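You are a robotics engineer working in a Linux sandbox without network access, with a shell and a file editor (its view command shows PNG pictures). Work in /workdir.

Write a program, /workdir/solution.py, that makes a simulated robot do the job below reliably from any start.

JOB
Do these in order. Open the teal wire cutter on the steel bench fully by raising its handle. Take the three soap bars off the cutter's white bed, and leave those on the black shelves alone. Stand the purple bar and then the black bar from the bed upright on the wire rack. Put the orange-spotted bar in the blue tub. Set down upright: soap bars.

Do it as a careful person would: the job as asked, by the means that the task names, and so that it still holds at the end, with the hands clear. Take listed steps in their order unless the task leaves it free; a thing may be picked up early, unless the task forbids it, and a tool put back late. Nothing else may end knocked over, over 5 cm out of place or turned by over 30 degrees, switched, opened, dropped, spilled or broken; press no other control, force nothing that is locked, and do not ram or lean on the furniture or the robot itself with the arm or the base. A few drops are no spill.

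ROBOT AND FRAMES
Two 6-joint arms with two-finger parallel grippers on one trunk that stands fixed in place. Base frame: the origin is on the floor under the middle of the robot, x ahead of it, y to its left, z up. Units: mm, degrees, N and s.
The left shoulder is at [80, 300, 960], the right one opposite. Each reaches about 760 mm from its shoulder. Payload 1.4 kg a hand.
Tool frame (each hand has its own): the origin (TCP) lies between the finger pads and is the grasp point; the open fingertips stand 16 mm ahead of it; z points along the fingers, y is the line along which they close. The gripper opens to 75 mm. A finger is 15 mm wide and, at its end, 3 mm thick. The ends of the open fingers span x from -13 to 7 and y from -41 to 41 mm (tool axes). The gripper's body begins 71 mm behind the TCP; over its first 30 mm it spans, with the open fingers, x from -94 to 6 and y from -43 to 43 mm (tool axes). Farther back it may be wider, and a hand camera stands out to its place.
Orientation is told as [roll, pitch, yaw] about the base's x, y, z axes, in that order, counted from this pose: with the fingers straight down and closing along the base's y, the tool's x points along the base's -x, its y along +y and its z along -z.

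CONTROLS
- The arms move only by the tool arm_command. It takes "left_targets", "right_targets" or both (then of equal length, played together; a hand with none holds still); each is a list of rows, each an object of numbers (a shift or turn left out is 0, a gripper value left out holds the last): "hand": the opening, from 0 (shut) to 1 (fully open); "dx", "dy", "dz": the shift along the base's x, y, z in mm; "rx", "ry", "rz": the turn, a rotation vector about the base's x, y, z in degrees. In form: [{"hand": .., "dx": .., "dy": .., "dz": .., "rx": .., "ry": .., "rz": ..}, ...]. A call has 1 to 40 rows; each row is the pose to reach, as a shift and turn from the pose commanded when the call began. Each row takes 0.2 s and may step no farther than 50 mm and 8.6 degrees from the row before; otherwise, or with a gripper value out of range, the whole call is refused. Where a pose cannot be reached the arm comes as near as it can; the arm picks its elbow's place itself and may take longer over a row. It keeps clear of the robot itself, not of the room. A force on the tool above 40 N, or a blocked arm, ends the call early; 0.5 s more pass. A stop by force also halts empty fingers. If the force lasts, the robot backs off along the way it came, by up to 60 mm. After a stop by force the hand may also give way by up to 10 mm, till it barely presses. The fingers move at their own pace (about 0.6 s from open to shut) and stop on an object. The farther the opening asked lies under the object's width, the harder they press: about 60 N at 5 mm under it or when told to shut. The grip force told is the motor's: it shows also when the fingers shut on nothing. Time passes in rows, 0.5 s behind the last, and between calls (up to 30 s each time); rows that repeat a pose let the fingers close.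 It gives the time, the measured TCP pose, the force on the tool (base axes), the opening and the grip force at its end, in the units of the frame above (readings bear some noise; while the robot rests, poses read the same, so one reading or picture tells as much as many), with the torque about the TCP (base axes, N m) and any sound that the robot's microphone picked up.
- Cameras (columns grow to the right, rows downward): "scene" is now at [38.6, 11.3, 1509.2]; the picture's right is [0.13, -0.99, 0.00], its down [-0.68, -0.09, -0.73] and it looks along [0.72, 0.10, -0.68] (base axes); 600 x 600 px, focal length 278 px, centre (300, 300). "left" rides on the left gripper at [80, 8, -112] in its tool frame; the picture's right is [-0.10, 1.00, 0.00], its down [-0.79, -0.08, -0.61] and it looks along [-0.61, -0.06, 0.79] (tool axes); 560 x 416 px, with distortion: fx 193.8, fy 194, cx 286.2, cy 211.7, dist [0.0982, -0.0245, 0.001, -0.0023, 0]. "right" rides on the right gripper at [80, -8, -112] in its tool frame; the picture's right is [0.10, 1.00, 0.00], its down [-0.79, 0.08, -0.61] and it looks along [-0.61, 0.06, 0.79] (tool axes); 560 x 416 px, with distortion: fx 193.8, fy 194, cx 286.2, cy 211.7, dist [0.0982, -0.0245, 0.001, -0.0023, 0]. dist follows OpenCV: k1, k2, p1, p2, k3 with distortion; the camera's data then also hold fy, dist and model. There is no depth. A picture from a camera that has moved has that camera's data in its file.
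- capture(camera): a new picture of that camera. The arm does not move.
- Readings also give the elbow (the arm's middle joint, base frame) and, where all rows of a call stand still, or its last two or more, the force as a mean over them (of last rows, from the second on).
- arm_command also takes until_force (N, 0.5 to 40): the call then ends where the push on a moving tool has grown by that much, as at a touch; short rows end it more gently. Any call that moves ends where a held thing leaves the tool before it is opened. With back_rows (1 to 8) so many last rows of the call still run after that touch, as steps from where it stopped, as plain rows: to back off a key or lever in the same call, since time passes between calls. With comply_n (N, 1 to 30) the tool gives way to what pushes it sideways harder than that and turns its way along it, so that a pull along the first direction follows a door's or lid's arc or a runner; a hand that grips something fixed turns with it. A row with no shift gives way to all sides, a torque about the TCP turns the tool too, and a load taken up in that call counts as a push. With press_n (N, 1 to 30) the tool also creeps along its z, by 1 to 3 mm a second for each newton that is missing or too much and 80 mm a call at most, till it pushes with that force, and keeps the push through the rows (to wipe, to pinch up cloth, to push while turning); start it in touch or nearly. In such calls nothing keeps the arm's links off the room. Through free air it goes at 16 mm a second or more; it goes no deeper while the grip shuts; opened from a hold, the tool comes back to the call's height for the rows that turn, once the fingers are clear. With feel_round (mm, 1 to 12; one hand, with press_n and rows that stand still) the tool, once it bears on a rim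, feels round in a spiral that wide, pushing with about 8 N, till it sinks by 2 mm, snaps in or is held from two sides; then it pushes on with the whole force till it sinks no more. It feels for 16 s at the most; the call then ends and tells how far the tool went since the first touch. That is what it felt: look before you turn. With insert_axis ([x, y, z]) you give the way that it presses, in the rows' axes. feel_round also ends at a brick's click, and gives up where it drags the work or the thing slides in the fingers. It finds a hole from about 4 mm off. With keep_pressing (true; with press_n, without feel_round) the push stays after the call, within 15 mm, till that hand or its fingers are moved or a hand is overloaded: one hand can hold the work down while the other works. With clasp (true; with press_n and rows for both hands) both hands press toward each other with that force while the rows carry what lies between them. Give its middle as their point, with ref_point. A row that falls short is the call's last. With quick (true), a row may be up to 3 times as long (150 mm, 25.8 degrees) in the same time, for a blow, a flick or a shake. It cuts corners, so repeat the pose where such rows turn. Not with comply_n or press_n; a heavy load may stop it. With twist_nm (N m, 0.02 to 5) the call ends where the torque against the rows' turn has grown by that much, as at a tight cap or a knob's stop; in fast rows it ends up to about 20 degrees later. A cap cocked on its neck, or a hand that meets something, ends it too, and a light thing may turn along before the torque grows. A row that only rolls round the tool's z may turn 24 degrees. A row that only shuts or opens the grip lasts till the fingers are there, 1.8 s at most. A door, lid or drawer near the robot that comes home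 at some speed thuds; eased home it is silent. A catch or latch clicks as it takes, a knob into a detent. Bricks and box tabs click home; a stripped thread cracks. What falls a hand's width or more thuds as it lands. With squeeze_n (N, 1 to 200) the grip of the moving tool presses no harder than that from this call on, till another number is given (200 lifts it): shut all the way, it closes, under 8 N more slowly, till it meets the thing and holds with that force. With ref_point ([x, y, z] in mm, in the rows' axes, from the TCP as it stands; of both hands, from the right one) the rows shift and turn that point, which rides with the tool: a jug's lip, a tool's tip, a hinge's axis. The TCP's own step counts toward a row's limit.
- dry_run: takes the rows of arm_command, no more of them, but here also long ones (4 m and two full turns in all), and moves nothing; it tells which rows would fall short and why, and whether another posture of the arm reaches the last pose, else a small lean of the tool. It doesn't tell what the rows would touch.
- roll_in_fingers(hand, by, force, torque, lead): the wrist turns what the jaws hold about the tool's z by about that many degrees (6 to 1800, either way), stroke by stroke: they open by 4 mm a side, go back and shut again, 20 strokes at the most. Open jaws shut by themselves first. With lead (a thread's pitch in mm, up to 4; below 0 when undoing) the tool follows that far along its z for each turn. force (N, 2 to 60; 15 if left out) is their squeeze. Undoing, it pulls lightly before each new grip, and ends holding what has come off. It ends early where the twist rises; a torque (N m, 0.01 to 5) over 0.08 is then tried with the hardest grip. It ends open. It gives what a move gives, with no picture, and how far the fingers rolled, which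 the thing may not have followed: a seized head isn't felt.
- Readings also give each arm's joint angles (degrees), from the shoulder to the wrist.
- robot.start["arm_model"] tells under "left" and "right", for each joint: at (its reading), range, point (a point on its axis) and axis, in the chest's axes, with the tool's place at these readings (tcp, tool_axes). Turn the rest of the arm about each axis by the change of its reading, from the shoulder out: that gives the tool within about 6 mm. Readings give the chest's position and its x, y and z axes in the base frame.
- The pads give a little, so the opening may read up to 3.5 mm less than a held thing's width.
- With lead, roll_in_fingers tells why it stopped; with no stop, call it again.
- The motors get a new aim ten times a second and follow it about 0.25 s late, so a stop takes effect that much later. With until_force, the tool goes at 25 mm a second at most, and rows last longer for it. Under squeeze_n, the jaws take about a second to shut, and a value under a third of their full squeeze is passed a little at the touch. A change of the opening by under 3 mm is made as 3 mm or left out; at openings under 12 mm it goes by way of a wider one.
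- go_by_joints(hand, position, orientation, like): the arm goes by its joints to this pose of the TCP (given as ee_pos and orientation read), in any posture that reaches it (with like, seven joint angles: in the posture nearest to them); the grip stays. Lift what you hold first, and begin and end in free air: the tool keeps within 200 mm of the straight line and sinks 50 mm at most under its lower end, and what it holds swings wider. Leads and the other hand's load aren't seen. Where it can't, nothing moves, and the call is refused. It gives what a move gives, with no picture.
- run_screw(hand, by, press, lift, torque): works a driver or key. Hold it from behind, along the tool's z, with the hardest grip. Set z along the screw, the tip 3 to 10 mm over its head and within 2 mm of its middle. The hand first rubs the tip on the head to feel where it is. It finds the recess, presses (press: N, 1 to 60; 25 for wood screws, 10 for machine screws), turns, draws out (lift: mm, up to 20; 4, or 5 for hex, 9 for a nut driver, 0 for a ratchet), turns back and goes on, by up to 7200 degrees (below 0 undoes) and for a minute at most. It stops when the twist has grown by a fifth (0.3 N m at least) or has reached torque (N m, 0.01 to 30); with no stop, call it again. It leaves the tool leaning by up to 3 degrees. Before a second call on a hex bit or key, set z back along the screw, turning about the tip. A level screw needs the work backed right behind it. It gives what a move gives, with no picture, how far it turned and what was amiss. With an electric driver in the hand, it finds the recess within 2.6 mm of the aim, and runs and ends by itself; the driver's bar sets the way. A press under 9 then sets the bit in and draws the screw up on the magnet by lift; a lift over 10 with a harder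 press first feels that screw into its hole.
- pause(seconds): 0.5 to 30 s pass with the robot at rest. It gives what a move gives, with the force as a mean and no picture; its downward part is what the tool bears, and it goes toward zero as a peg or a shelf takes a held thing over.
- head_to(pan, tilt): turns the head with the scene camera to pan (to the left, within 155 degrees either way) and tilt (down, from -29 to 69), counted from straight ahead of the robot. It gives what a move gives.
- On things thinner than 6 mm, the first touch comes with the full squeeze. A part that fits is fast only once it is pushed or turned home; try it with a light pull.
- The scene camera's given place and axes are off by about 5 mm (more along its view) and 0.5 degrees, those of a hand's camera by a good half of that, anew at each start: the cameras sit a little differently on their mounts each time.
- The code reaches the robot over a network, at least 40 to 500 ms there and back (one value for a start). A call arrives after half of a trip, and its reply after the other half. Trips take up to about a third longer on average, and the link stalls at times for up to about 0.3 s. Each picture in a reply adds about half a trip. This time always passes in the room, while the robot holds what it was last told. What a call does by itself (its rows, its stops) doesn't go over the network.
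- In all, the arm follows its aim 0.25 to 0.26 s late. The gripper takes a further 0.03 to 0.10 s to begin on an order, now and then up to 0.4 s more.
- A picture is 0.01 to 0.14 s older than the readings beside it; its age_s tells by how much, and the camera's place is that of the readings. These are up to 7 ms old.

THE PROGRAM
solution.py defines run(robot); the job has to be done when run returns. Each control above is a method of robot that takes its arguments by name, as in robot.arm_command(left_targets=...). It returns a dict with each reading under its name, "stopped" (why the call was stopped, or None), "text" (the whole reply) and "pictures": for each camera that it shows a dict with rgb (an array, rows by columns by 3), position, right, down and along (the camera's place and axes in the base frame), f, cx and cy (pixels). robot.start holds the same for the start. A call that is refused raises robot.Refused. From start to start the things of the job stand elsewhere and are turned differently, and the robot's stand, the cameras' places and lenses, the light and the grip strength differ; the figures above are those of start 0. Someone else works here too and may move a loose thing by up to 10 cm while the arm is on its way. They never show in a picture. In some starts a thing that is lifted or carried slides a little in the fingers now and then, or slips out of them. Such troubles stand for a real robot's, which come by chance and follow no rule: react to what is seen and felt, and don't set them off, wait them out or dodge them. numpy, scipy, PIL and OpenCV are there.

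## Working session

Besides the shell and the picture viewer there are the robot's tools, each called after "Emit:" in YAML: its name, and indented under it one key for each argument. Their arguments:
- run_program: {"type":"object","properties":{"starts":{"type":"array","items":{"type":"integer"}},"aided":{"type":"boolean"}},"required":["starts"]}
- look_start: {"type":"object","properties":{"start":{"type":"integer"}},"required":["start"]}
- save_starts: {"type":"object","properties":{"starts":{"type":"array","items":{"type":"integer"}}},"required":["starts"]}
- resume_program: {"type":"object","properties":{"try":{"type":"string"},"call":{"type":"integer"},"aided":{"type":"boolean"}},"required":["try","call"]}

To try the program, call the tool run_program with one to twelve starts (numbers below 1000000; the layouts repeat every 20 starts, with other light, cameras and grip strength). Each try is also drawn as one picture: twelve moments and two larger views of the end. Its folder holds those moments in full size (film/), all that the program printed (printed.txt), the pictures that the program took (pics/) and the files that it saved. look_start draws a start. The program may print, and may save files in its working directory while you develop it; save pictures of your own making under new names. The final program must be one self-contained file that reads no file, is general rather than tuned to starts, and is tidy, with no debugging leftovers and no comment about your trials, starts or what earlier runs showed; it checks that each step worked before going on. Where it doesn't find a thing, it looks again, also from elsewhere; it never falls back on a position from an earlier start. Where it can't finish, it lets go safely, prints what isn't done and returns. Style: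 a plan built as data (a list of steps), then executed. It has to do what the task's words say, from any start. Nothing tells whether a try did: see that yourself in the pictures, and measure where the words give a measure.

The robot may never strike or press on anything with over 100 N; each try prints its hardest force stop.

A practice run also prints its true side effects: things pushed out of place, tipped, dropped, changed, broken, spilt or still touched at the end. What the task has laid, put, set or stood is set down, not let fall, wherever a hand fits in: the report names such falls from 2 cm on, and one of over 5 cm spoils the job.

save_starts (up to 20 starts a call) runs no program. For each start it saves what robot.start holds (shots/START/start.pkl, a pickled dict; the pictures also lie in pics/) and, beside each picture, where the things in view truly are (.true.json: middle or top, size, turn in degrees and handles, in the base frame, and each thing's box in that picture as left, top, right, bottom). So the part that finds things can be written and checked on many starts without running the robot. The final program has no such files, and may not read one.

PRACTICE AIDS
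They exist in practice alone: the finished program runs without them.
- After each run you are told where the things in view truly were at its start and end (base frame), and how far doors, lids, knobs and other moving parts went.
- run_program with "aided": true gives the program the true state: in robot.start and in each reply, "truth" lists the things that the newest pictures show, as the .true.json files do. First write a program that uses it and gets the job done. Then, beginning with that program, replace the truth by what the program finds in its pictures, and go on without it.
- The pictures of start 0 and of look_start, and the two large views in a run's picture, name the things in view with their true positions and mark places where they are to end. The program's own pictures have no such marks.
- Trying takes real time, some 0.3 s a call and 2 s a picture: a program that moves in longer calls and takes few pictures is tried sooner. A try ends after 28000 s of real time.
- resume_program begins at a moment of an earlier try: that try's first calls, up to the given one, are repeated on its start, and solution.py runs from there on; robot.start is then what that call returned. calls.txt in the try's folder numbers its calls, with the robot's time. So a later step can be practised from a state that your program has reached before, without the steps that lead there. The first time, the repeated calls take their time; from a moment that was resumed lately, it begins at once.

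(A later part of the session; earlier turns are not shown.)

View /workdir/pics/m.png

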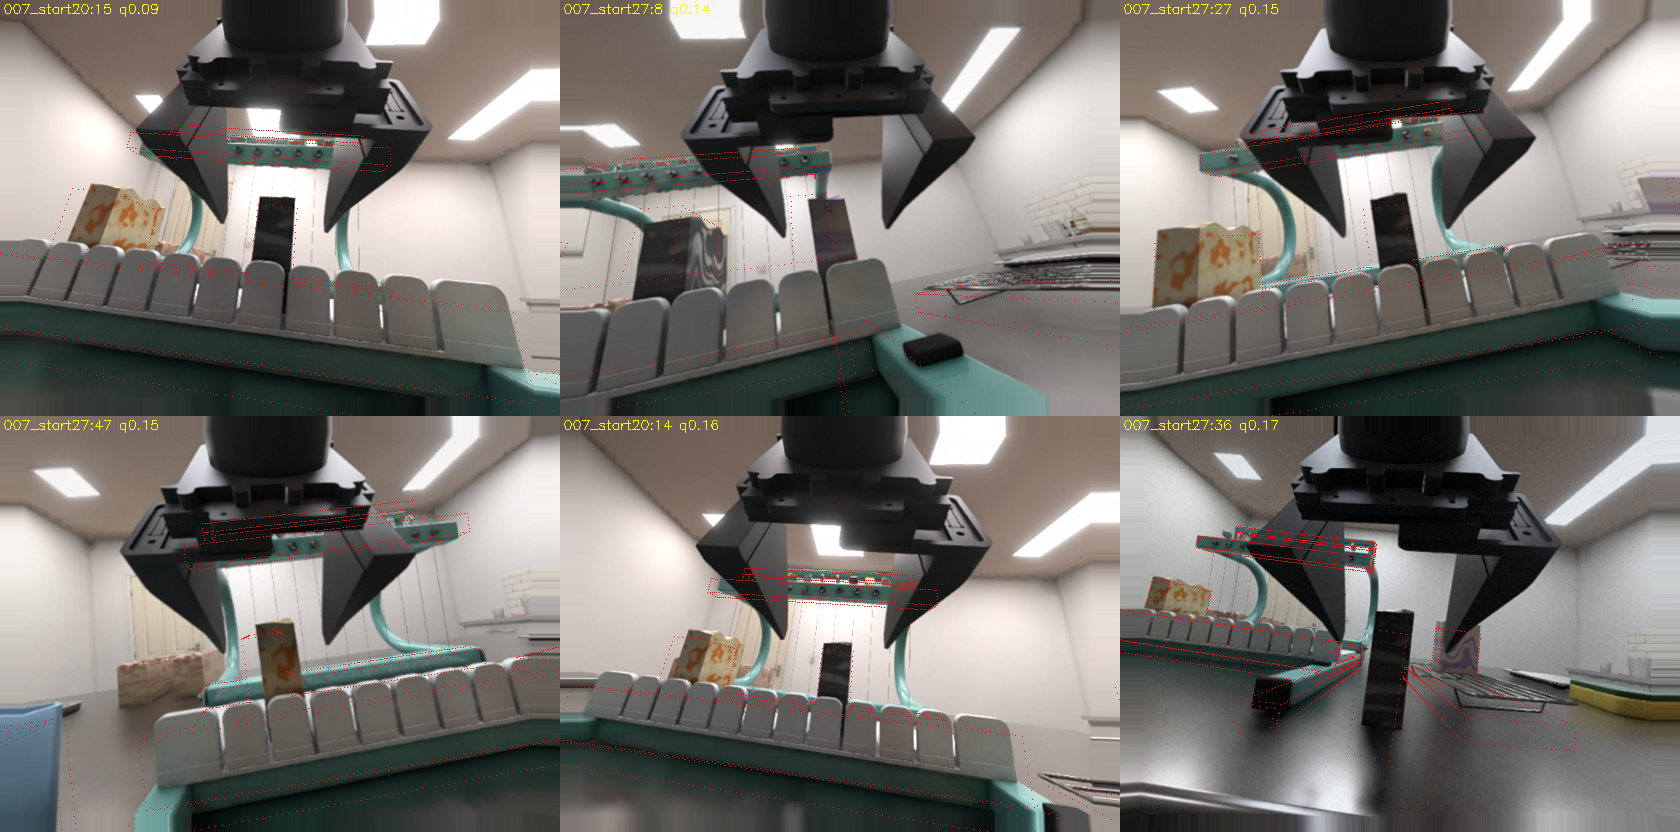

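```bash
cd /workdir && cat build.sh && wc -l src/*.py dev/*.py && cat src/a_geom.py
```

```text
cd /workdir
case $1 in
 truth) cat src/a_geom.py src/b_view.py src/c_arm.py src/d_plan.py dev/eyes_truth.py src/f_job.py > solution.py; cp solution.py dev/lib.py;;
 lib) cat src/a_geom.py src/b_*.py src/c_arm.py src/d_plan.py > dev/lib.py;;
esac
   195 src/a_geom.py
   232 src/b_view.py
   239 src/c_arm.py
   267 src/d_plan.py
   244 src/f_job.py
   138 dev/aided.py
    49 dev/base0.py
    41 dev/bundle.py
    42 dev/data.py
    23 dev/e1.py
    47 dev/e2.py
    20 dev/e3.py
    55 dev/eyes_truth.py
   163 dev/fit0.py
    49 dev/kin0.py
     9 dev/layouts.py
   933 dev/lib.py
    16 dev/mont.py
    31 dev/plan_all.py
     8 dev/t_cutter.py
    11 dev/t_hand.py
    30 dev/vis0.py
    12 dev/zoom.py
  2854 total
"""Open the soap cutter, stand two of its bars on the rack and the third in the tub.

Lengths are in mm, angles in degrees, and poses are 4 x 4 matrices in the base frame.
"""
import copy
import itertools
import math
from collections import Counter, namedtuple
from functools import partial

import cv2
import numpy as np
from scipy.optimize import least_squares
from scipy.spatial.transform import Rotation

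HANDS = ("left", "right")
UP = np.array([0.0, 0.0, 1.0])


class Trouble(Exception):
    """A step did not go as planned."""


# ---------------------------------------------------------------- poses and boxes

def frame(at=(0, 0, 0), axes=None):
    at = np.asarray(at, float)
    axes = np.eye(3) if axes is None else np.asarray(axes, float)
    pose = np.zeros(np.broadcast_shapes(at.shape[:-1], axes.shape[:-2]) + (4, 4))
    pose[..., :3, :3], pose[..., :3, 3], pose[..., 3, 3] = axes, at, 1
    return pose


def turn(vector):
    """The pose that turns by a rotation vector."""
    vector = np.radians(np.array(vector, float))
    axes = Rotation.from_rotvec(vector.reshape(-1, 3)).as_matrix()
    return frame(axes=axes.reshape(vector.shape[:-1] + (3, 3)))


def about(axis, angle):
    return turn(np.multiply.outer(angle, np.eye(3)["xyz".index(axis)]))


def turn_between(a, b):
    """The rotation vector, in base axes, that takes pose a's axes to pose b's."""
    return np.degrees(Rotation.from_matrix(b[..., :3, :3] @ np.swapaxes(a[..., :3, :3], -1, -2)).as_rotvec())


def origin(pose):
    return pose[..., :3, 3]


def apply(pose, points):
    points = np.asarray(points, float)
    if points.ndim == 1:
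        return pose[..., :3, :3] @ points + origin(pose)
    return points @ np.swapaxes(pose[..., :3, :3], -1, -2) + origin(pose)[..., None, :]


def shifted(pose, by):
    return frame(by) @ pose


def heading(pose):
    return np.degrees(np.arctan2(pose[..., 1, 0], pose[..., 0, 0]))


def norm(vectors):
    return np.linalg.norm(vectors, axis=-1)


def grid(*axes):
    return np.stack(np.meshgrid(*axes, indexing="ij"), -1).reshape(-1, len(axes)).astype(float)


def span(reach, step):
    """Evenly spaced values from -reach to reach, with 0 among them."""
    return np.arange(-(reach // step), reach // step + 0.5) * step


FINGERS_DOWN = frame(axes=np.diag([-1.0, 1.0, -1.0]))


def tool_pose(at, yaw, tilt, spin=0):
    """A tool that leans forward by tilt from straight down, then spins about its fingers."""
    return frame(at) @ about("z", yaw) @ about("y", -np.asarray(tilt, float)) @ FINGERS_DOWN @ about("z", spin)


Box = namedtuple("Box", "pose half kind")
CORNERS = grid((-1, 1), (-1, 1), (-1, 1))


def box(pose, low, high, kind):
    low, high = np.array(low, float), np.array(high, float)
    return Box(pose @ frame((low + high) / 2), np.abs(high - low) / 2, kind)


def stack(boxes):
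    return np.array([b.pose for b in boxes]), np.array([b.half for b in boxes])


def gap(boxes, points):
    """Each point's distance to the nearest box."""
    flat = points.reshape(-1, 3).astype(np.float32)
    nearest = np.full(len(flat), np.inf, np.float32)
    for b in boxes:
        local = (flat - origin(b.pose).astype(np.float32)) @ b.pose[:3, :3].astype(np.float32)
        beyond = np.maximum(np.abs(local) - b.half.astype(np.float32), 0)
        nearest = np.minimum(nearest, np.einsum("ij,ij->i", beyond, beyond))
    return np.sqrt(nearest).reshape(points.shape[:-1])


def cast(boxes, eye, rays):
    """The box that each ray meets first (-1 for none), and how far away."""
    first, depth = np.full(len(rays), -1), np.full(len(rays), np.inf)
    for n, b in enumerate(boxes):
        start = (eye - origin(b.pose)) @ b.pose[:3, :3]
        way = (rays @ b.pose[:3, :3]).T + 1e-12
        a, c = ((-b.half - start)[:, None] / way, (b.half - start)[:, None] / way)
        enter, leave = np.minimum(a, c).max(0), np.maximum(a, c).min(0)
        hit = (enter <= leave) & (enter > 0) & (enter < depth)
        first[hit], depth[hit] = n, enter[hit]
    return first, depth


# ---------------------------------------------------------------- shapes of the things

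BENCH_TOP = 890.0
BENCH_FRONT = -335.0                     # from the cutter's hinge
BED_TOP, HINGE_HEIGHT = 33.0, 41.0
HANDLE = np.array([-244.4, 0.0, 68.2])   # from the hinge, with the cutter shut
HANDLE_OPENING, HANDLE_RELEASE = 50.0, 30.0
ARCH = [(0, 10), (0, 80), (-12, 122), (-45, 155), (-90, 166), (-135, 155), (-168, 122), (-180, 80), (-180, 10)]
BAR_HALF = np.array([31.5, 14.0, 41.0])
RACK_HALF, RACK_TOP, RACK_WIRES = np.array([125.0, 55.0]), 22.0, 7
TUB_HALF, TUB_RIM, TUB_FLOOR = 75.0, 80.0, 4.0


def hinge(cutter, angle):
    return cutter @ frame((0, 0, HINGE_HEIGHT)) @ about("y", angle)


def cutter_boxes(cutter, angle):
    """The cutter, from the point of the bench under the middle of its hinge."""
    lid = hinge(cutter, angle)
    parts = [
        box(cutter, (-138, -175, 7), (-113, 175, 22), "teal"),
        box(cutter, (-130, -181, 23), (-19, 181, BED_TOP), "white"),
        box(cutter, (-138, -181, 23), (-130, 181, 63.5), "white"),
        box(lid, (-12, -187, -12), (12, 187, 12), "teal"),
        box(lid, (-192, -182, -12), (-168, 182, 12), "teal"),
        box(lid, HANDLE - (7, 174, 7), HANDLE + (7, 174, 7), "handle"),
        box(lid, (-220, -148, 12), (-170, 158, 26), "pegs"),
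        box(lid, (-186, -142, -22), (-174, 153, -12), "wires"),
        box(lid, (-174, -138, -20), (-12, 149, -13), "wires"),
    ]
    for side in (-1, 1):
        parts += [
            box(cutter, (-258, side * 162.5, 6), (10, side * 187.5, 22), "teal"),
            box(cutter, (-265, side * 162.5, 4), (-258, side * 187.5, 22), "black"),
            box(cutter, (-186, side * 167, 22), (-174, side * 183, 27), "black"),
            box(lid, (-238, side * 161, 61.7), (-190, side * 174, 74.7), "teal"),
        ]
        for (x0, z0), (x1, z1) in zip(ARCH, ARCH[1:]):
            piece = lid @ frame((x0, side * 167, z0)) @ about("y", -math.degrees(math.atan2(z1 - z0, x1 - x0)))
            parts.append(box(piece, (0, -11, -11), (math.hypot(x1 - x0, z1 - z0), 11, 11), "arch"))
    return parts


def tub_boxes(tub):
    return [box(tub @ about("z", a), (TUB_HALF - 8, -TUB_HALF, 0), (TUB_HALF, TUB_HALF, TUB_RIM), "tub")
            for a in (0, 90, 180, 270)]


def rack_box(rack):
    return box(rack, (*-RACK_HALF, 0), (*RACK_HALF, RACK_TOP), "rack")


STANCES = {"upright": np.eye(4), "flat": about("x", -90) @ about("y", 90), "on edge": about("y", 90)}


def bar_pose(x, y, support, yaw, stance="upright"):
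    """A bar at rest. Its x runs along its width and its z to its top, which points to yaw where it lies."""
    lie = STANCES[stance]
    height = np.abs(lie[2, :3]) @ BAR_HALF
    return frame(np.stack(np.broadcast_arrays(x, y, support + height), -1)) @ about("z", yaw) @ lie


def bar_foot(bar):
    return origin(bar)[..., 2] - np.abs(bar[..., 2, :3]) @ BAR_HALF


def is_upright(bar):
    return bar[2, 2] > 0.9
```

```bash
cd /workdir && cat src/b_view.py
```

```text
# ---------------------------------------------------------------- pictures

FINGER_HULL = np.array([(2, 0, 19), (2, 3, 19), (-8, 0, 17), (-8, 3, 17), (-22, 0, 6), (-57, 0, -40), (-57, 0, -68),
                        (-57, 27, -68), (3, 0, -68), (3, 27, -68), (0, 27, -42)], float)
PALM_HULLS = [grid((-60, 6), (-43, 43), (-92, -62)), grid((-60, -14), (-30, 30), (-150, -90))]
EDGES = np.array([(i, j) for i in range(8) for j in range(i) if bin(i ^ j).count("1") == 1])


def blur(image, sigma):
    return cv2.GaussianBlur(np.asarray(image, np.float32), (0, 0), sigma)


def ramp(values, low, high):
    return np.clip((values - low) / (high - low), 0, 1)


def sample(image, pixels):
    """The image at these positions, and 0 beyond its border."""
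    flat = pixels.reshape(-1, 2).astype(np.float32)
    padded = np.concatenate([flat, np.zeros((-len(flat) % 2000 + 2000, 2), np.float32)]).reshape(-1, 2000, 2)
    values = cv2.remap(np.asarray(image, np.float32), padded, None, cv2.INTER_LINEAR)
    return values.reshape((-1,) + image.shape[2:])[:len(flat)].reshape(pixels.shape[:-1] + image.shape[2:])


class View:
    """A picture without distortion, the pose of its camera, and which of its pixels are free of the robot."""

    def __init__(self, picture):
        self.f, self.centre = picture["f"], np.array([picture["cx"], picture["cy"]], float)
        u, _, v = np.linalg.svd(np.array([picture["right"], picture["down"], picture["along"]], float).T)
        self.pose = self.told = frame(picture["position"], u @ v)
        self.rgb = np.asarray(picture["rgb"], np.float32)
        self.free = np.ones(self.rgb.shape[:2], np.float32)
        if "dist" in picture:
            lens, pinhole = (np.array([[self.f, 0, self.centre[0]], [0, fy, self.centre[1]], [0, 0, 1]])
                             for fy in (picture["fy"], self.f))
            maps = cv2.initUndistortRectifyMap(lens, np.array(picture["dist"], float), None, pinhole,
                                               self.free.shape[::-1], cv2.CV_32FC1)
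            self.rgb = cv2.remap(self.rgb, *maps, cv2.INTER_LINEAR, borderMode=cv2.BORDER_REPLICATE)
            self.free = cv2.remap(self.free, *maps, cv2.INTER_NEAREST)
        logs = np.log(blur(self.rgb, 0.7) + 12)
        tints = logs[..., (0, 2)] - logs[..., 1:2]
        self.red, self.blue = np.moveaxis(tints - np.median(tints[self.free > 0], 0), -1, 0)
        self.light = logs.mean(-1)

    def project(self, points, pose=None):
        local = apply(np.linalg.inv(self.pose if pose is None else pose), points)
        return self.f * local[..., :2] / np.maximum(local[..., 2:], 1) + self.centre

    def rays(self, pixels):
        local = np.concatenate([(pixels - self.centre) / self.f, np.ones(pixels.shape[:-1] + (1,))], -1)
        return (local / norm(local)[..., None]) @ self.pose[:3, :3].T

    def on_plane(self, pixels, height):
        rays = self.rays(pixels)
        return origin(self.pose) + rays * (height - self.pose[2, 3]) / np.minimum(rays[..., 2:], -1e-3)

    def mask(self, hulls, grow=0, pose=None):
        """The pixels that these convex solids cover."""
        covered = np.zeros(self.free.shape, np.uint8)
        for hull in hulls:
            pixels = np.clip(self.project(hull, pose), -5000, 5000)
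            cv2.fillConvexPoly(covered, cv2.convexHull(np.round(pixels).astype(np.int32)), 1)
        return cv2.dilate(covered, cv2.getStructuringElement(cv2.MORPH_ELLIPSE, (2 * grow + 1,) * 2)) > 0

    def hide_gripper(self, tool, opening):
        finger = FINGER_HULL + (0, opening / 2, 0)
        self.free[self.mask([finger, finger * (1, -1, 1)] + PALM_HULLS, 6, np.linalg.inv(tool) @ self.told)] = 0

    def hide_balls(self, centres, radii):
        depths = apply(np.linalg.inv(self.pose), centres)[:, 2]
        self.free[self.mask([c + 0.9 * r * CORNERS for c, r, d in zip(centres, radii, depths) if d > 2 * r], 3)] = 0

    def teal(self):
        return ramp(-self.red, 0.12, 0.36) * ramp(-self.red * 0.45 - self.blue, -0.02, 0.08) * ramp(self.blue - self.red * 0.6, 0, 0.08)

    def tub_blue(self):
        return ramp(self.blue - self.red, 0.15, 0.4) * ramp(self.blue + self.red * 0.4, -0.02, 0.06) * ramp(-self.red, 0.02, 0.1)


def climb(score, centre, spread, rounds=8, count=1200, seeds=None):
    """The parameters that score best, by drawing ever closer round the best so far. Also gives their score.

    score(parameters, fineness) rates many at once; fineness grows from 0 to 1.
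    """
    random = np.random.default_rng(0)
    spread = np.asarray(spread, float)
    drawn = centre + spread * random.normal(size=(3 * count, len(spread))) if seeds is None else seeds
    for fineness in np.r_[np.linspace(0, 1, rounds - 2), 1, 1]:
        scores = score(drawn, fineness)
        order = np.argsort(-scores)[:count // 30]
        best, top = drawn[order], scores[order[0]]
        scatter = np.cov(best.T) * 0.6 + np.diag((spread * (0.012 + 0.1 * (1 - fineness))) ** 2)
        steps = random.multivariate_normal(0 * spread, scatter, count) * random.uniform(0.2, 1.4, (count, 1))
        drawn = np.concatenate([best, best[random.integers(len(best), size=count)] + steps])
    return best[0], top


# ---------------------------------------------------------------- finding the cutter

TEAL_KINDS = ("teal", "handle", "arch")


def teal_edges(view, boxes):
    """Points where the cutter's teal parts border on something else, the part of each, and the way out in the picture."""
    eye, found = origin(view.pose), []
    for n, b in enumerate(boxes):
        if b.kind in ("teal", "handle"):
            corners = apply(b.pose, CORNERS * b.half)
            facing = CORNERS * apply(np.linalg.inv(b.pose), eye) > b.half
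            for i, j in EDGES:
                if facing[i][CORNERS[i] == CORNERS[j]].sum() == 1:
                    way = corners[j] - corners[i]
                    for t in np.arange(4, norm(way), 8) / norm(way):
                        found.append([n, *(corners[i] + t * way), *(way / norm(way)), *origin(b.pose)])
    found = np.array(found)
    parts, points, ways, middles = found[:, 0].astype(int), found[:, 1:4], found[:, 4:7], found[:, 7:]
    pixels = view.project(points)
    along = view.project(points + ways) - pixels
    out = along[:, ::-1] * (1, -1) / (norm(along)[:, None] + 1e-9)
    inward = middles - points - ways * ((middles - points) * ways).sum(1)[:, None]
    out *= np.sign(((pixels - view.project(points + 0.1 * inward)) * out).sum(1))[:, None]
    kinds = np.array([b.kind for b in boxes] + ["none"])
    solid = [b._replace(half=b.half * (b.kind != "wires")) for b in boxes]
    inside, outside = (cast(solid, eye, view.rays(pixels + step * out))[0] for step in (-0.7, 2.5))
    keep = (inside == parts) & ~np.isin(kinds[outside], TEAL_KINDS) & ((points - eye) @ view.pose[:3, 2] > 40)
    keep &= sample(view.free, pixels) > 0.9
    weights = np.minimum(norm(along), 1.0)
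    keep = np.nonzero(keep)[0][::1 + keep.sum() // 350]
    return points[keep], parts[keep], out[keep], weights[keep]


class Contrast:
    """How much more of a colour lies just inside an outline than just outside it, from coarse to fine."""

    def __init__(self, colour, free, coarsest):
        self.colour, self.free, self.coarsest, self.levels = colour, free, coarsest, {}

    def __call__(self, pixels, out, fineness):
        reach = self.coarsest ** (1 - fineness) * 1.1 ** fineness
        if reach not in self.levels:
            self.levels[reach] = blur(self.colour * self.free, 0.7 * reach) / (blur(self.free, 0.7 * reach) + 1e-3)
        level = self.levels[reach]
        return (sample(level, pixels - reach * out) - sample(level, pixels + reach * out)) * sample(self.free, pixels)


def nudged(pose, change):
    """A pose shifted and turned in its own axes by the six numbers of each change."""
    return pose @ frame(change[..., :3]) @ turn(change[..., 3:6])


def standing(parameters):
    """Poses on the bench from x, y and yaw."""
    x, y, yaw = np.moveaxis(parameters[..., :3], -1, 0)
    return frame(np.stack([x, y, 0 * x + BENCH_TOP], -1)) @ about("z", yaw)


def rough_cutter(view):
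    """The cutter's x, y, yaw and opening angle that put the most of its teal beams on teal."""
    teal = view.teal() * view.free
    if teal.sum() < 200:
        return None
    middle = view.on_plane(np.array(cv2.minMaxLoc(blur(teal, 35))[3], float), BENCH_TOP + 130)
    fixed = [((-136, -160, 14), (-136, 160, 14)), ((0, -170, 50), (0, 170, 50))]
    fixed += [((-250, side, 16), (-150, side, 16)) for side in (-175, 175)]
    lid = [((-180, -175, 0), (-180, 175, 0)), (HANDLE - (0, 170, 0), HANDLE + (0, 170, 0))]
    lid += [((x0, side, z0), (x1, side, z1)) for (x0, z0), (x1, z1) in zip(ARCH, ARCH[1:]) for side in (-167, 167)]
    beams = [np.linspace(a, b, 2 + int(math.dist(a, b) / 22))[1:] for a, b in fixed + lid]
    swings = np.concatenate([np.full(len(beam), n >= len(fixed)) for n, beam in enumerate(beams)])
    points = np.concatenate(beams) + np.outer(swings, HINGE_HEIGHT * UP)

    def score(drawn, fineness):
        sigma = 3.5 - 2.3 * fineness
        covered = np.minimum(sample(blur(teal, sigma), view.project(place_cutter(points, swings, drawn))) * sigma, 1)
        return covered[:, swings].mean(1) + covered[:, ~swings].mean(1) - (np.abs(drawn[:, 3] - 44) > 48)

    seeds = grid(middle[0] + 40 + span(120, 12), middle[1] + span(84, 12), span(32, 8), np.arange(6, 90, 8))
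    return climb(score, None, (20, 20, 8, 10), 7, 1800, seeds)[0]


def place_cutter(points, swings, parameters):
    """Points of the shut cutter, some of which swing with the lid, for each x, y, yaw and opening angle."""
    cutter = standing(parameters)
    lid = hinge(cutter, parameters[..., 3]) @ frame(-HINGE_HEIGHT * UP)
    return np.where(swings[:, None], apply(lid, points), apply(cutter, points))


def find_cutter(view, others=()):
    """The cutter's pose and opening angle, or None. Corrects the pose of the scene camera on the way."""
    guess = rough_cutter(view)
    if guess is None:
        return None
    fit, contrast = np.r_[guess, np.zeros(6)], Contrast(view.teal(), view.free, 3)
    doubt = np.array([4, 4, 7, 0.45, 0.45, 0.45])
    for spread in (1, 0.4):
        boxes = cutter_boxes(standing(fit), fit[3])
        points, parts, out, weights = teal_edges(view, boxes + list(others))
        swings = np.array([not np.allclose(a.pose, b.pose) for a, b in zip(boxes, cutter_boxes(standing(fit), fit[3] + 9))])[parts]
        lid = hinge(standing(fit), fit[3]) @ frame(-HINGE_HEIGHT * UP)
        points = np.where(swings[:, None], apply(np.linalg.inv(lid), points), apply(np.linalg.inv(standing(fit)), points))

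        def score(drawn, fineness):
            pixels = view.project(place_cutter(points, swings, drawn), nudged(view.told, drawn[:, 4:]))
            fits = contrast(pixels, out, 1 - spread * (1 - fineness)) @ weights / weights.sum()
            return fits - 0.004 * ((drawn[:, 4:] / doubt) ** 2).sum(1)

        fit, quality = climb(score, fit, spread * np.r_[8, 6, 2, 3, doubt], 10, 900)
        view.pose = nudged(view.told, fit[4:])
    return (standing(fit), fit[3], quality)


def find_hand(view, tool, bias, boxes):
    """Where the hand truly is in the frame that its motors report, from the cutter in its picture; or None."""
    mount, contrast = np.linalg.inv(tool) @ view.told, Contrast(view.teal(), view.free, 9)
    doubt = np.array([9, 9, 6, 3, 3, 3])
    fit = np.r_[origin(bias), turn_between(np.eye(4), bias)]
    for spread in (1, 0.3):
        view.pose = nudged(tool, fit) @ mount
        points, _, out, weights = teal_edges(view, boxes)
        if len(points) < 25:
            return None

        def score(drawn, fineness):
            pixels = view.project(points, nudged(tool, drawn) @ mount)
            fits = contrast(pixels, out, 1 - spread * (1 - fineness)) @ weights / weights.sum()
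            return fits - 0.003 * ((drawn / doubt) ** 2).sum(1)

        fit, quality = climb(score, fit, spread * doubt, 12, 900)
    view.pose = nudged(tool, fit) @ mount
    return nudged(np.eye(4), fit), quality, len(points)
```

```bash
cd /workdir && cat src/c_arm.py
```

```text
# ---------------------------------------------------------------- the arms

FULL_OPENING = 75.0
OUT_OF_REACH = "out of reach"
FINGER_BALLS = np.array([(-3, 2, 13, 5), (-12, 2, 6, 6), (-2, 3, 0, 6), (-20, 3, -4, 8), (-4, 6, -14, 9),
                         (-30, 5, -18, 10), (-8, 10, -30, 13), (-42, 8, -36, 14), (-10, 13, -55, 15),
                         (-44, 13, -57, 15)], float)
HAND_BALLS = np.array([(x, y, -86, 17) for x in (-79, -44, -9) for y in (-28, 0, 28)]
                      + [(-44, 0, -115, 33), (-44, 0, -145, 33), (-75, 0, -166, 38),
                         (80, 0, -112, 19), (45, 0, -115, 8), (15, 0, -118, 8)], float)
JOINT_FRICTION = np.array([0.2, 0.68, 0.62, 0.58, 0.38, 0.3])   # how far each joint trails its command
JOINT_GIVE = np.array([1.1, 1.1, 6.0]) / 1000                   # how far a bar bends them, per mm of lever
FOLDED = (-15, 92, 80, 0, 0)
BAR_BALLS = grid(np.linspace(-1, 1, 4), (-1, 1), np.linspace(-1, 1, 5)) * (BAR_HALF - 2)


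class Arm:
    """Kinematics and bulk of one arm. A posture is (yaw, shoulder, elbow, pitch, swing, spin) in degrees."""

    def __init__(self, model, chest):
        point, axis = np.array(model["point"]) + chest, np.array(model["axis"])
        tool = frame(np.array(model["tcp"]) + chest, np.array(model["tool_axes"]).T)
        fingers = tool[:3, 2]
        wrist = point[6] + fingers * ((point[5] - point[6]) @ fingers)
        self.base = np.array([point[0, 0], point[0, 1], point[1, 2]])
        self.side = np.sign(self.base[1])
        self.lead = norm(point[1] - self.base)
        self.upper, self.fore = norm(point[3] - point[1]), norm(point[4] - point[3])
        self.link = norm(wrist - point[4])
        self.wrist = apply(np.linalg.inv(tool), wrist)
        real = [0, 1, 3, 4, 5, 6]
        sign = np.sign([axis[0, 2], 1, 1, 1, axis[5] @ tool[:3, 0], axis[6] @ fingers])
        travel = (np.array(model["range"]) - np.array(model["at"])[:, None])[real]
        ends = self.solve(tool)[0][:, None] + sign[:, None] * travel
        self.low, self.high = ends.min(1), ends.max(1)

    def solve(self, tool):
        """The posture for a tool pose, and the length of arm to spare."""
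        wrist = apply(tool, self.wrist) - self.base
        yaw = np.arctan2(wrist[..., 1], wrist[..., 0])
        out = np.stack([np.cos(yaw), np.sin(yaw), 0 * yaw], -1)
        x, z = tool[..., :3, 0], tool[..., :3, 2]
        pitch = (np.arctan2((z * out).sum(-1), z[..., 2]) + 1) % (2 * np.pi) - 1
        link = out * np.sin(pitch)[..., None] + UP * np.cos(pitch)[..., None]
        far = norm(wrist[..., :2]) - self.lead - self.link * np.sin(pitch)
        high = wrist[..., 2] - self.link * np.cos(pitch)
        length = np.hypot(far, high)
        elbow = np.arccos(np.clip((length ** 2 - self.upper ** 2 - self.fore ** 2) / (2 * self.upper * self.fore), -1, 1))
        shoulder = np.arctan2(far, high) - np.arctan2(self.fore * np.sin(elbow), self.upper + self.fore * np.cos(elbow))
        pin = np.cross(np.cross(UP, out), link)
        swing = np.arctan2((np.cross(link, z) * pin).sum(-1), (link * z).sum(-1))
        spin = np.arctan2((np.cross(pin, x) * z).sum(-1), (pin * x).sum(-1))
        posture = np.stack([yaw, shoulder, elbow, pitch - shoulder - elbow, swing, spin], -1)
        return np.degrees(posture), self.upper + self.fore - length

    def margin(self, tool):
        """How far a pose is from being out of reach, in degrees of a joint or mm of length."""
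        posture, spare = self.solve(tool)
        joints = np.minimum(posture - self.low, self.high - posture)
        return np.minimum(np.minimum(joints.min(-1), spare), 70 - np.abs(posture[..., 4]))

    def joints(self, posture):
        """Shoulder, elbow, wrist pitch joint and wrist centre."""
        q = np.radians(posture)
        out = np.stack([np.cos(q[..., 0]), np.sin(q[..., 0]), 0 * q[..., 0]], -1)
        points = [self.base + self.lead * out]
        for length, lean in zip((self.upper, self.fore, self.link), np.moveaxis(np.cumsum(q[..., 1:4], -1), -1, 0)):
            points.append(points[-1] + length * (out * np.sin(lean)[..., None] + UP * np.cos(lean)[..., None]))
        return points

    def forward(self, posture):
        q = np.moveaxis(np.asarray(posture, float), -1, 0)
        axes = about("z", q[0]) @ about("y", q[1] + q[2] + q[3]) @ about("x", q[4]) @ about("z", q[5])
        return frame(self.joints(posture)[3]) @ axes @ frame(-self.wrist)

    def balls(self, tool, opening):
        """Centres and radii of balls that fill the arm and its hand."""
        finger = FINGER_BALLS + (0, opening / 2, 0, 0)
        hand = np.vstack([finger, finger * (1, -1, 1, 1), HAND_BALLS])
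        shoulder, elbow, pitch, wrist = self.joints(self.solve(tool)[0])
        links = [(wrist, 36), ((wrist + pitch) / 2, 40)]
        links += [(pitch + (elbow - pitch) * t, 42) for t in np.linspace(0, 1, 7)]
        links += [(elbow + (shoulder - elbow) * t, 50) for t in np.linspace(0, 1, 6)]
        centres = np.concatenate([apply(tool, hand[:, :3]), np.stack([c for c, _ in links], -2)], -2)
        return centres, np.r_[hand[:, 3], [r for _, r in links]]

    def clearance(self, tool, boxes, opening=FULL_OPENING, held=None):
        """The least gap between the arm, with a bar held at this pose in the tool, and the boxes."""
        centres, radii = self.balls(tool, opening)
        least = (gap([b for b in boxes if b.kind != "brink"], centres) - radii).min(-1)
        if held is not None:
            least = np.minimum(least, gap(boxes, apply(tool @ held, BAR_BALLS)).min(-1) - 2)
        return least

    def rest(self):
        """Folded and turned outward, out of the scene camera's way."""
        return self.forward(np.array([self.side * 80.0, *FOLDED]))

    def fold(self, tool):
        """Tool poses that draw the hand in before they turn the arm to its rest."""
        posture = self.solve(tool)[0]
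        return self.sweep(np.array([posture, [posture[0], *FOLDED], self.solve(self.rest())[0]]))

    def sweep(self, postures):
        """Tool poses along straight lines in joint space."""
        legs = [np.linspace(a, b, 2 + int(np.abs(b - a).max() / 2))[1:] for a, b in zip(postures, postures[1:])]
        return self.forward(np.concatenate([postures[:1]] + legs))

    def route(self, start, goal, boxes, opening=FULL_OPENING, held=None):
        """Tool poses from start to goal that keep clear of the boxes, or None."""
        ends = np.array([start, goal])
        a, b = np.clip(self.solve(ends)[0], self.low + 1, self.high - 1)
        at_ends = self.clearance(ends, boxes, opening, held)
        random = np.random.default_rng(0)
        spread = random.normal(size=(500, 6)) * (12, 22, 22, 22, 12, 8) * random.uniform(0.2, 1.3, (500, 1))
        vias = np.clip(a + (b - a) * random.uniform(0, 1, (500, 1)) + spread, self.low + 4, self.high - 4)
        vias = vias[self.margin(self.forward(vias)) > 3]
        vias = vias[np.argsort(norm(vias - a) + norm(vias - b))]
        room = self.clearance(self.forward(vias), boxes, opening, held)
        folded = [[end[0], *FOLDED] for end in (a, b)]
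        for wanted in (28, 14, 5):
            free = vias[room > wanted]
            lines = [[a, b]] + [[a, via, b] for via in free[:15]]
            if held is None:
                lines += [[a, folded[0], b], [a, folded[1], b], [a, *folded, b]]
            lines += [[a, via, b] for via in free[15::8]]
            lines += [[a, one, two, b] for one, two in zip(free[np.argsort(norm(free - a))][:15],
                                                           free[np.argsort(norm(free - b))][:15])]
            for line in lines:
                way = self.sweep(np.array(line))
                from_ends = norm(origin(way)[:, None] - origin(ends))
                needed = np.minimum(wanted, (at_ends - 3 + 0.15 * from_ends).min(1))
                if (self.clearance(way, boxes, opening, held) >= needed).all():
                    return np.concatenate([way[:-1], goal[None]])
        return None


def straight(*poses):
    """Tool poses along straight lines through the given ones."""
    way = [poses[0][None]]
    for a, b in zip(poses, poses[1:]):
        vector = turn_between(a, b)
        t = np.linspace(0, 1, 2 + int(max(norm(origin(b) - origin(a)) / 8, norm(vector) / 3)))[1:, None]
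        way.append(frame(origin(a) + t * (origin(b) - origin(a))) @ turn(t * vector) @ frame(axes=a[:3, :3]))
    return np.concatenate(way)


class Body:
    """The robot and its latest readings. A hand's aim is where it should be; what is sent leads that a little."""

    def __init__(self, robot):
        self.robot, self.reading = robot, robot.start
        chest = np.array(robot.start["chest position"], float)
        self.arms = {hand: Arm(robot.start["arm_model"][hand], chest) for hand in HANDS}
        self.bias = {hand: np.eye(4) for hand in HANDS}
        self.drag = {hand: np.zeros(6) for hand in HANDS}
        self.loaded = dict.fromkeys(HANDS, False)
        self.aim = {hand: self.pose(hand) for hand in HANDS}
        self.sent = dict(self.aim)

    def read_pose(self, hand):
        axes = Rotation.from_euler("xyz", self.reading[hand + "_orientation"], degrees=True).as_matrix()
        return frame(self.reading[hand + "_ee_pos"], axes) @ FINGERS_DOWN

    def pose(self, hand):
        return self.read_pose(hand) @ self.bias[hand]

    def rebase(self, hand, bias):
        """Take the hand to lie at this pose in the frame that its motors report."""
        self.aim[hand] = self.aim[hand] @ np.linalg.inv(self.bias[hand]) @ bias
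        self.bias[hand] = bias

    def lag(self, hand):
        return origin(self.pose(hand)) - origin(self.aim[hand])

    def opening(self, hand):
        return self.reading[hand + "_grip_width"]

    def lead(self, hand, poses):
        """What to command for the hand to follow these poses, given the joints' friction and a bar's weight."""
        arm = self.arms[hand]
        tools = np.concatenate([self.aim[hand][None], poses]) @ np.linalg.inv(self.bias[hand])
        postures = arm.solve(tools)[0]
        for n, step in enumerate(np.diff(postures, axis=0), 1):
            self.drag[hand] = np.clip(self.drag[hand] + np.clip(step / 0.3, -1, 1), -1, 1)
            postures[n] += JOINT_FRICTION * self.drag[hand]
        if self.loaded[hand]:
            levers = np.stack([norm((origin(tools) - joint)[:, :2]) for joint in arm.joints(postures)[:3]], -1)
            postures[:, 1:4] -= JOINT_GIVE * levers
        return arm.forward(np.clip(postures[1:], np.maximum(arm.low + 1, (-180, -180, 5, -180, -180, -180)), arm.high - 1))

    def send(self, hand, poses, opening=None, **options):
        """Play poses as rows of one call. Returns why it was cut short, or None."""
        commands, sent = self.lead(hand, poses), self.sent[hand]
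        steps = np.hstack([origin(commands) - origin(sent), turn_between(sent, commands)])
        strides = np.diff(steps, axis=0, prepend=0)
        splits = np.ceil(np.maximum(norm(strides[:, :3]) / 49, norm(strides[:, 3:]) / 8.4) + 1e-6).astype(int)
        steps = np.cumsum(np.repeat(strides / splits[:, None], splits, axis=0), axis=0)
        rows = [dict(zip(("dx", "dy", "dz", "rx", "ry", "rz"), step.tolist())) for step in steps]
        if opening is not None:
            rows = [dict(row, hand=float(opening / FULL_OPENING)) for row in rows]
        self.reading = self.robot.arm_command(**{hand + "_targets": rows}, **options)
        short = any(key.startswith(hand + " hand out of reach") for key in self.reading)
        cut = self.reading["stopped"] or (OUT_OF_REACH if short else None)
        self.aim[hand], self.sent[hand] = (self.pose(hand), self.read_pose(hand)) if cut else (poses[-1], commands[-1])
        return cut

    def follow(self, hand, way, pace, **options):
        """Go along a way at up to pace mm a row, easing in and out."""
        way = np.concatenate([self.aim[hand][None], way[1:]])
        turns = turn_between(way[:-1], way[1:])
        effort = np.maximum(norm(np.diff(origin(way), axis=0)) / pace, norm(turns) / min(7, 0.3 * pace))
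        marks = np.r_[0, np.cumsum(effort + 1e-6)]
        count = math.ceil(marks[-1] + 1.5)
        ramp = np.minimum(np.minimum(np.arange(count) + 1, count - np.arange(count)) / 2, 1)
        at = np.interp(np.cumsum(ramp) / ramp.sum() * marks[-1], marks, np.arange(len(way)))
        leg = np.minimum(at.astype(int), len(way) - 2)
        t = (at - leg)[:, None]
        poses = (frame(origin(way[leg]) * (1 - t) + origin(way[leg + 1]) * t) @ turn(t * turns[leg])
                 @ frame(axes=way[leg, :3, :3]))
        for part in np.array_split(poses, math.ceil(count / 30)):
            cut = self.send(hand, part, **options)
            if cut:
                return cut
        return None

    def line(self, hand, *poses, pace=12, **options):
        return self.follow(hand, straight(self.aim[hand], *poses), pace, **options)

    def grip(self, hand, opening, **options):
        self.reading = self.robot.arm_command(**{hand + "_targets": [{"hand": float(opening / FULL_OPENING)}] * 2}, **options)

    def trim(self, hand, share=0.7):
        """In free air: take a share of the gap between aim and reading as a lasting offset."""
        lag, twist = share * self.lag(hand), turn(share * turn_between(self.aim[hand], self.pose(hand)))
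        for poses in (self.aim, self.sent):
            poses[hand] = frame(origin(poses[hand]) + lag) @ twist @ frame(axes=poses[hand][:3, :3])
```

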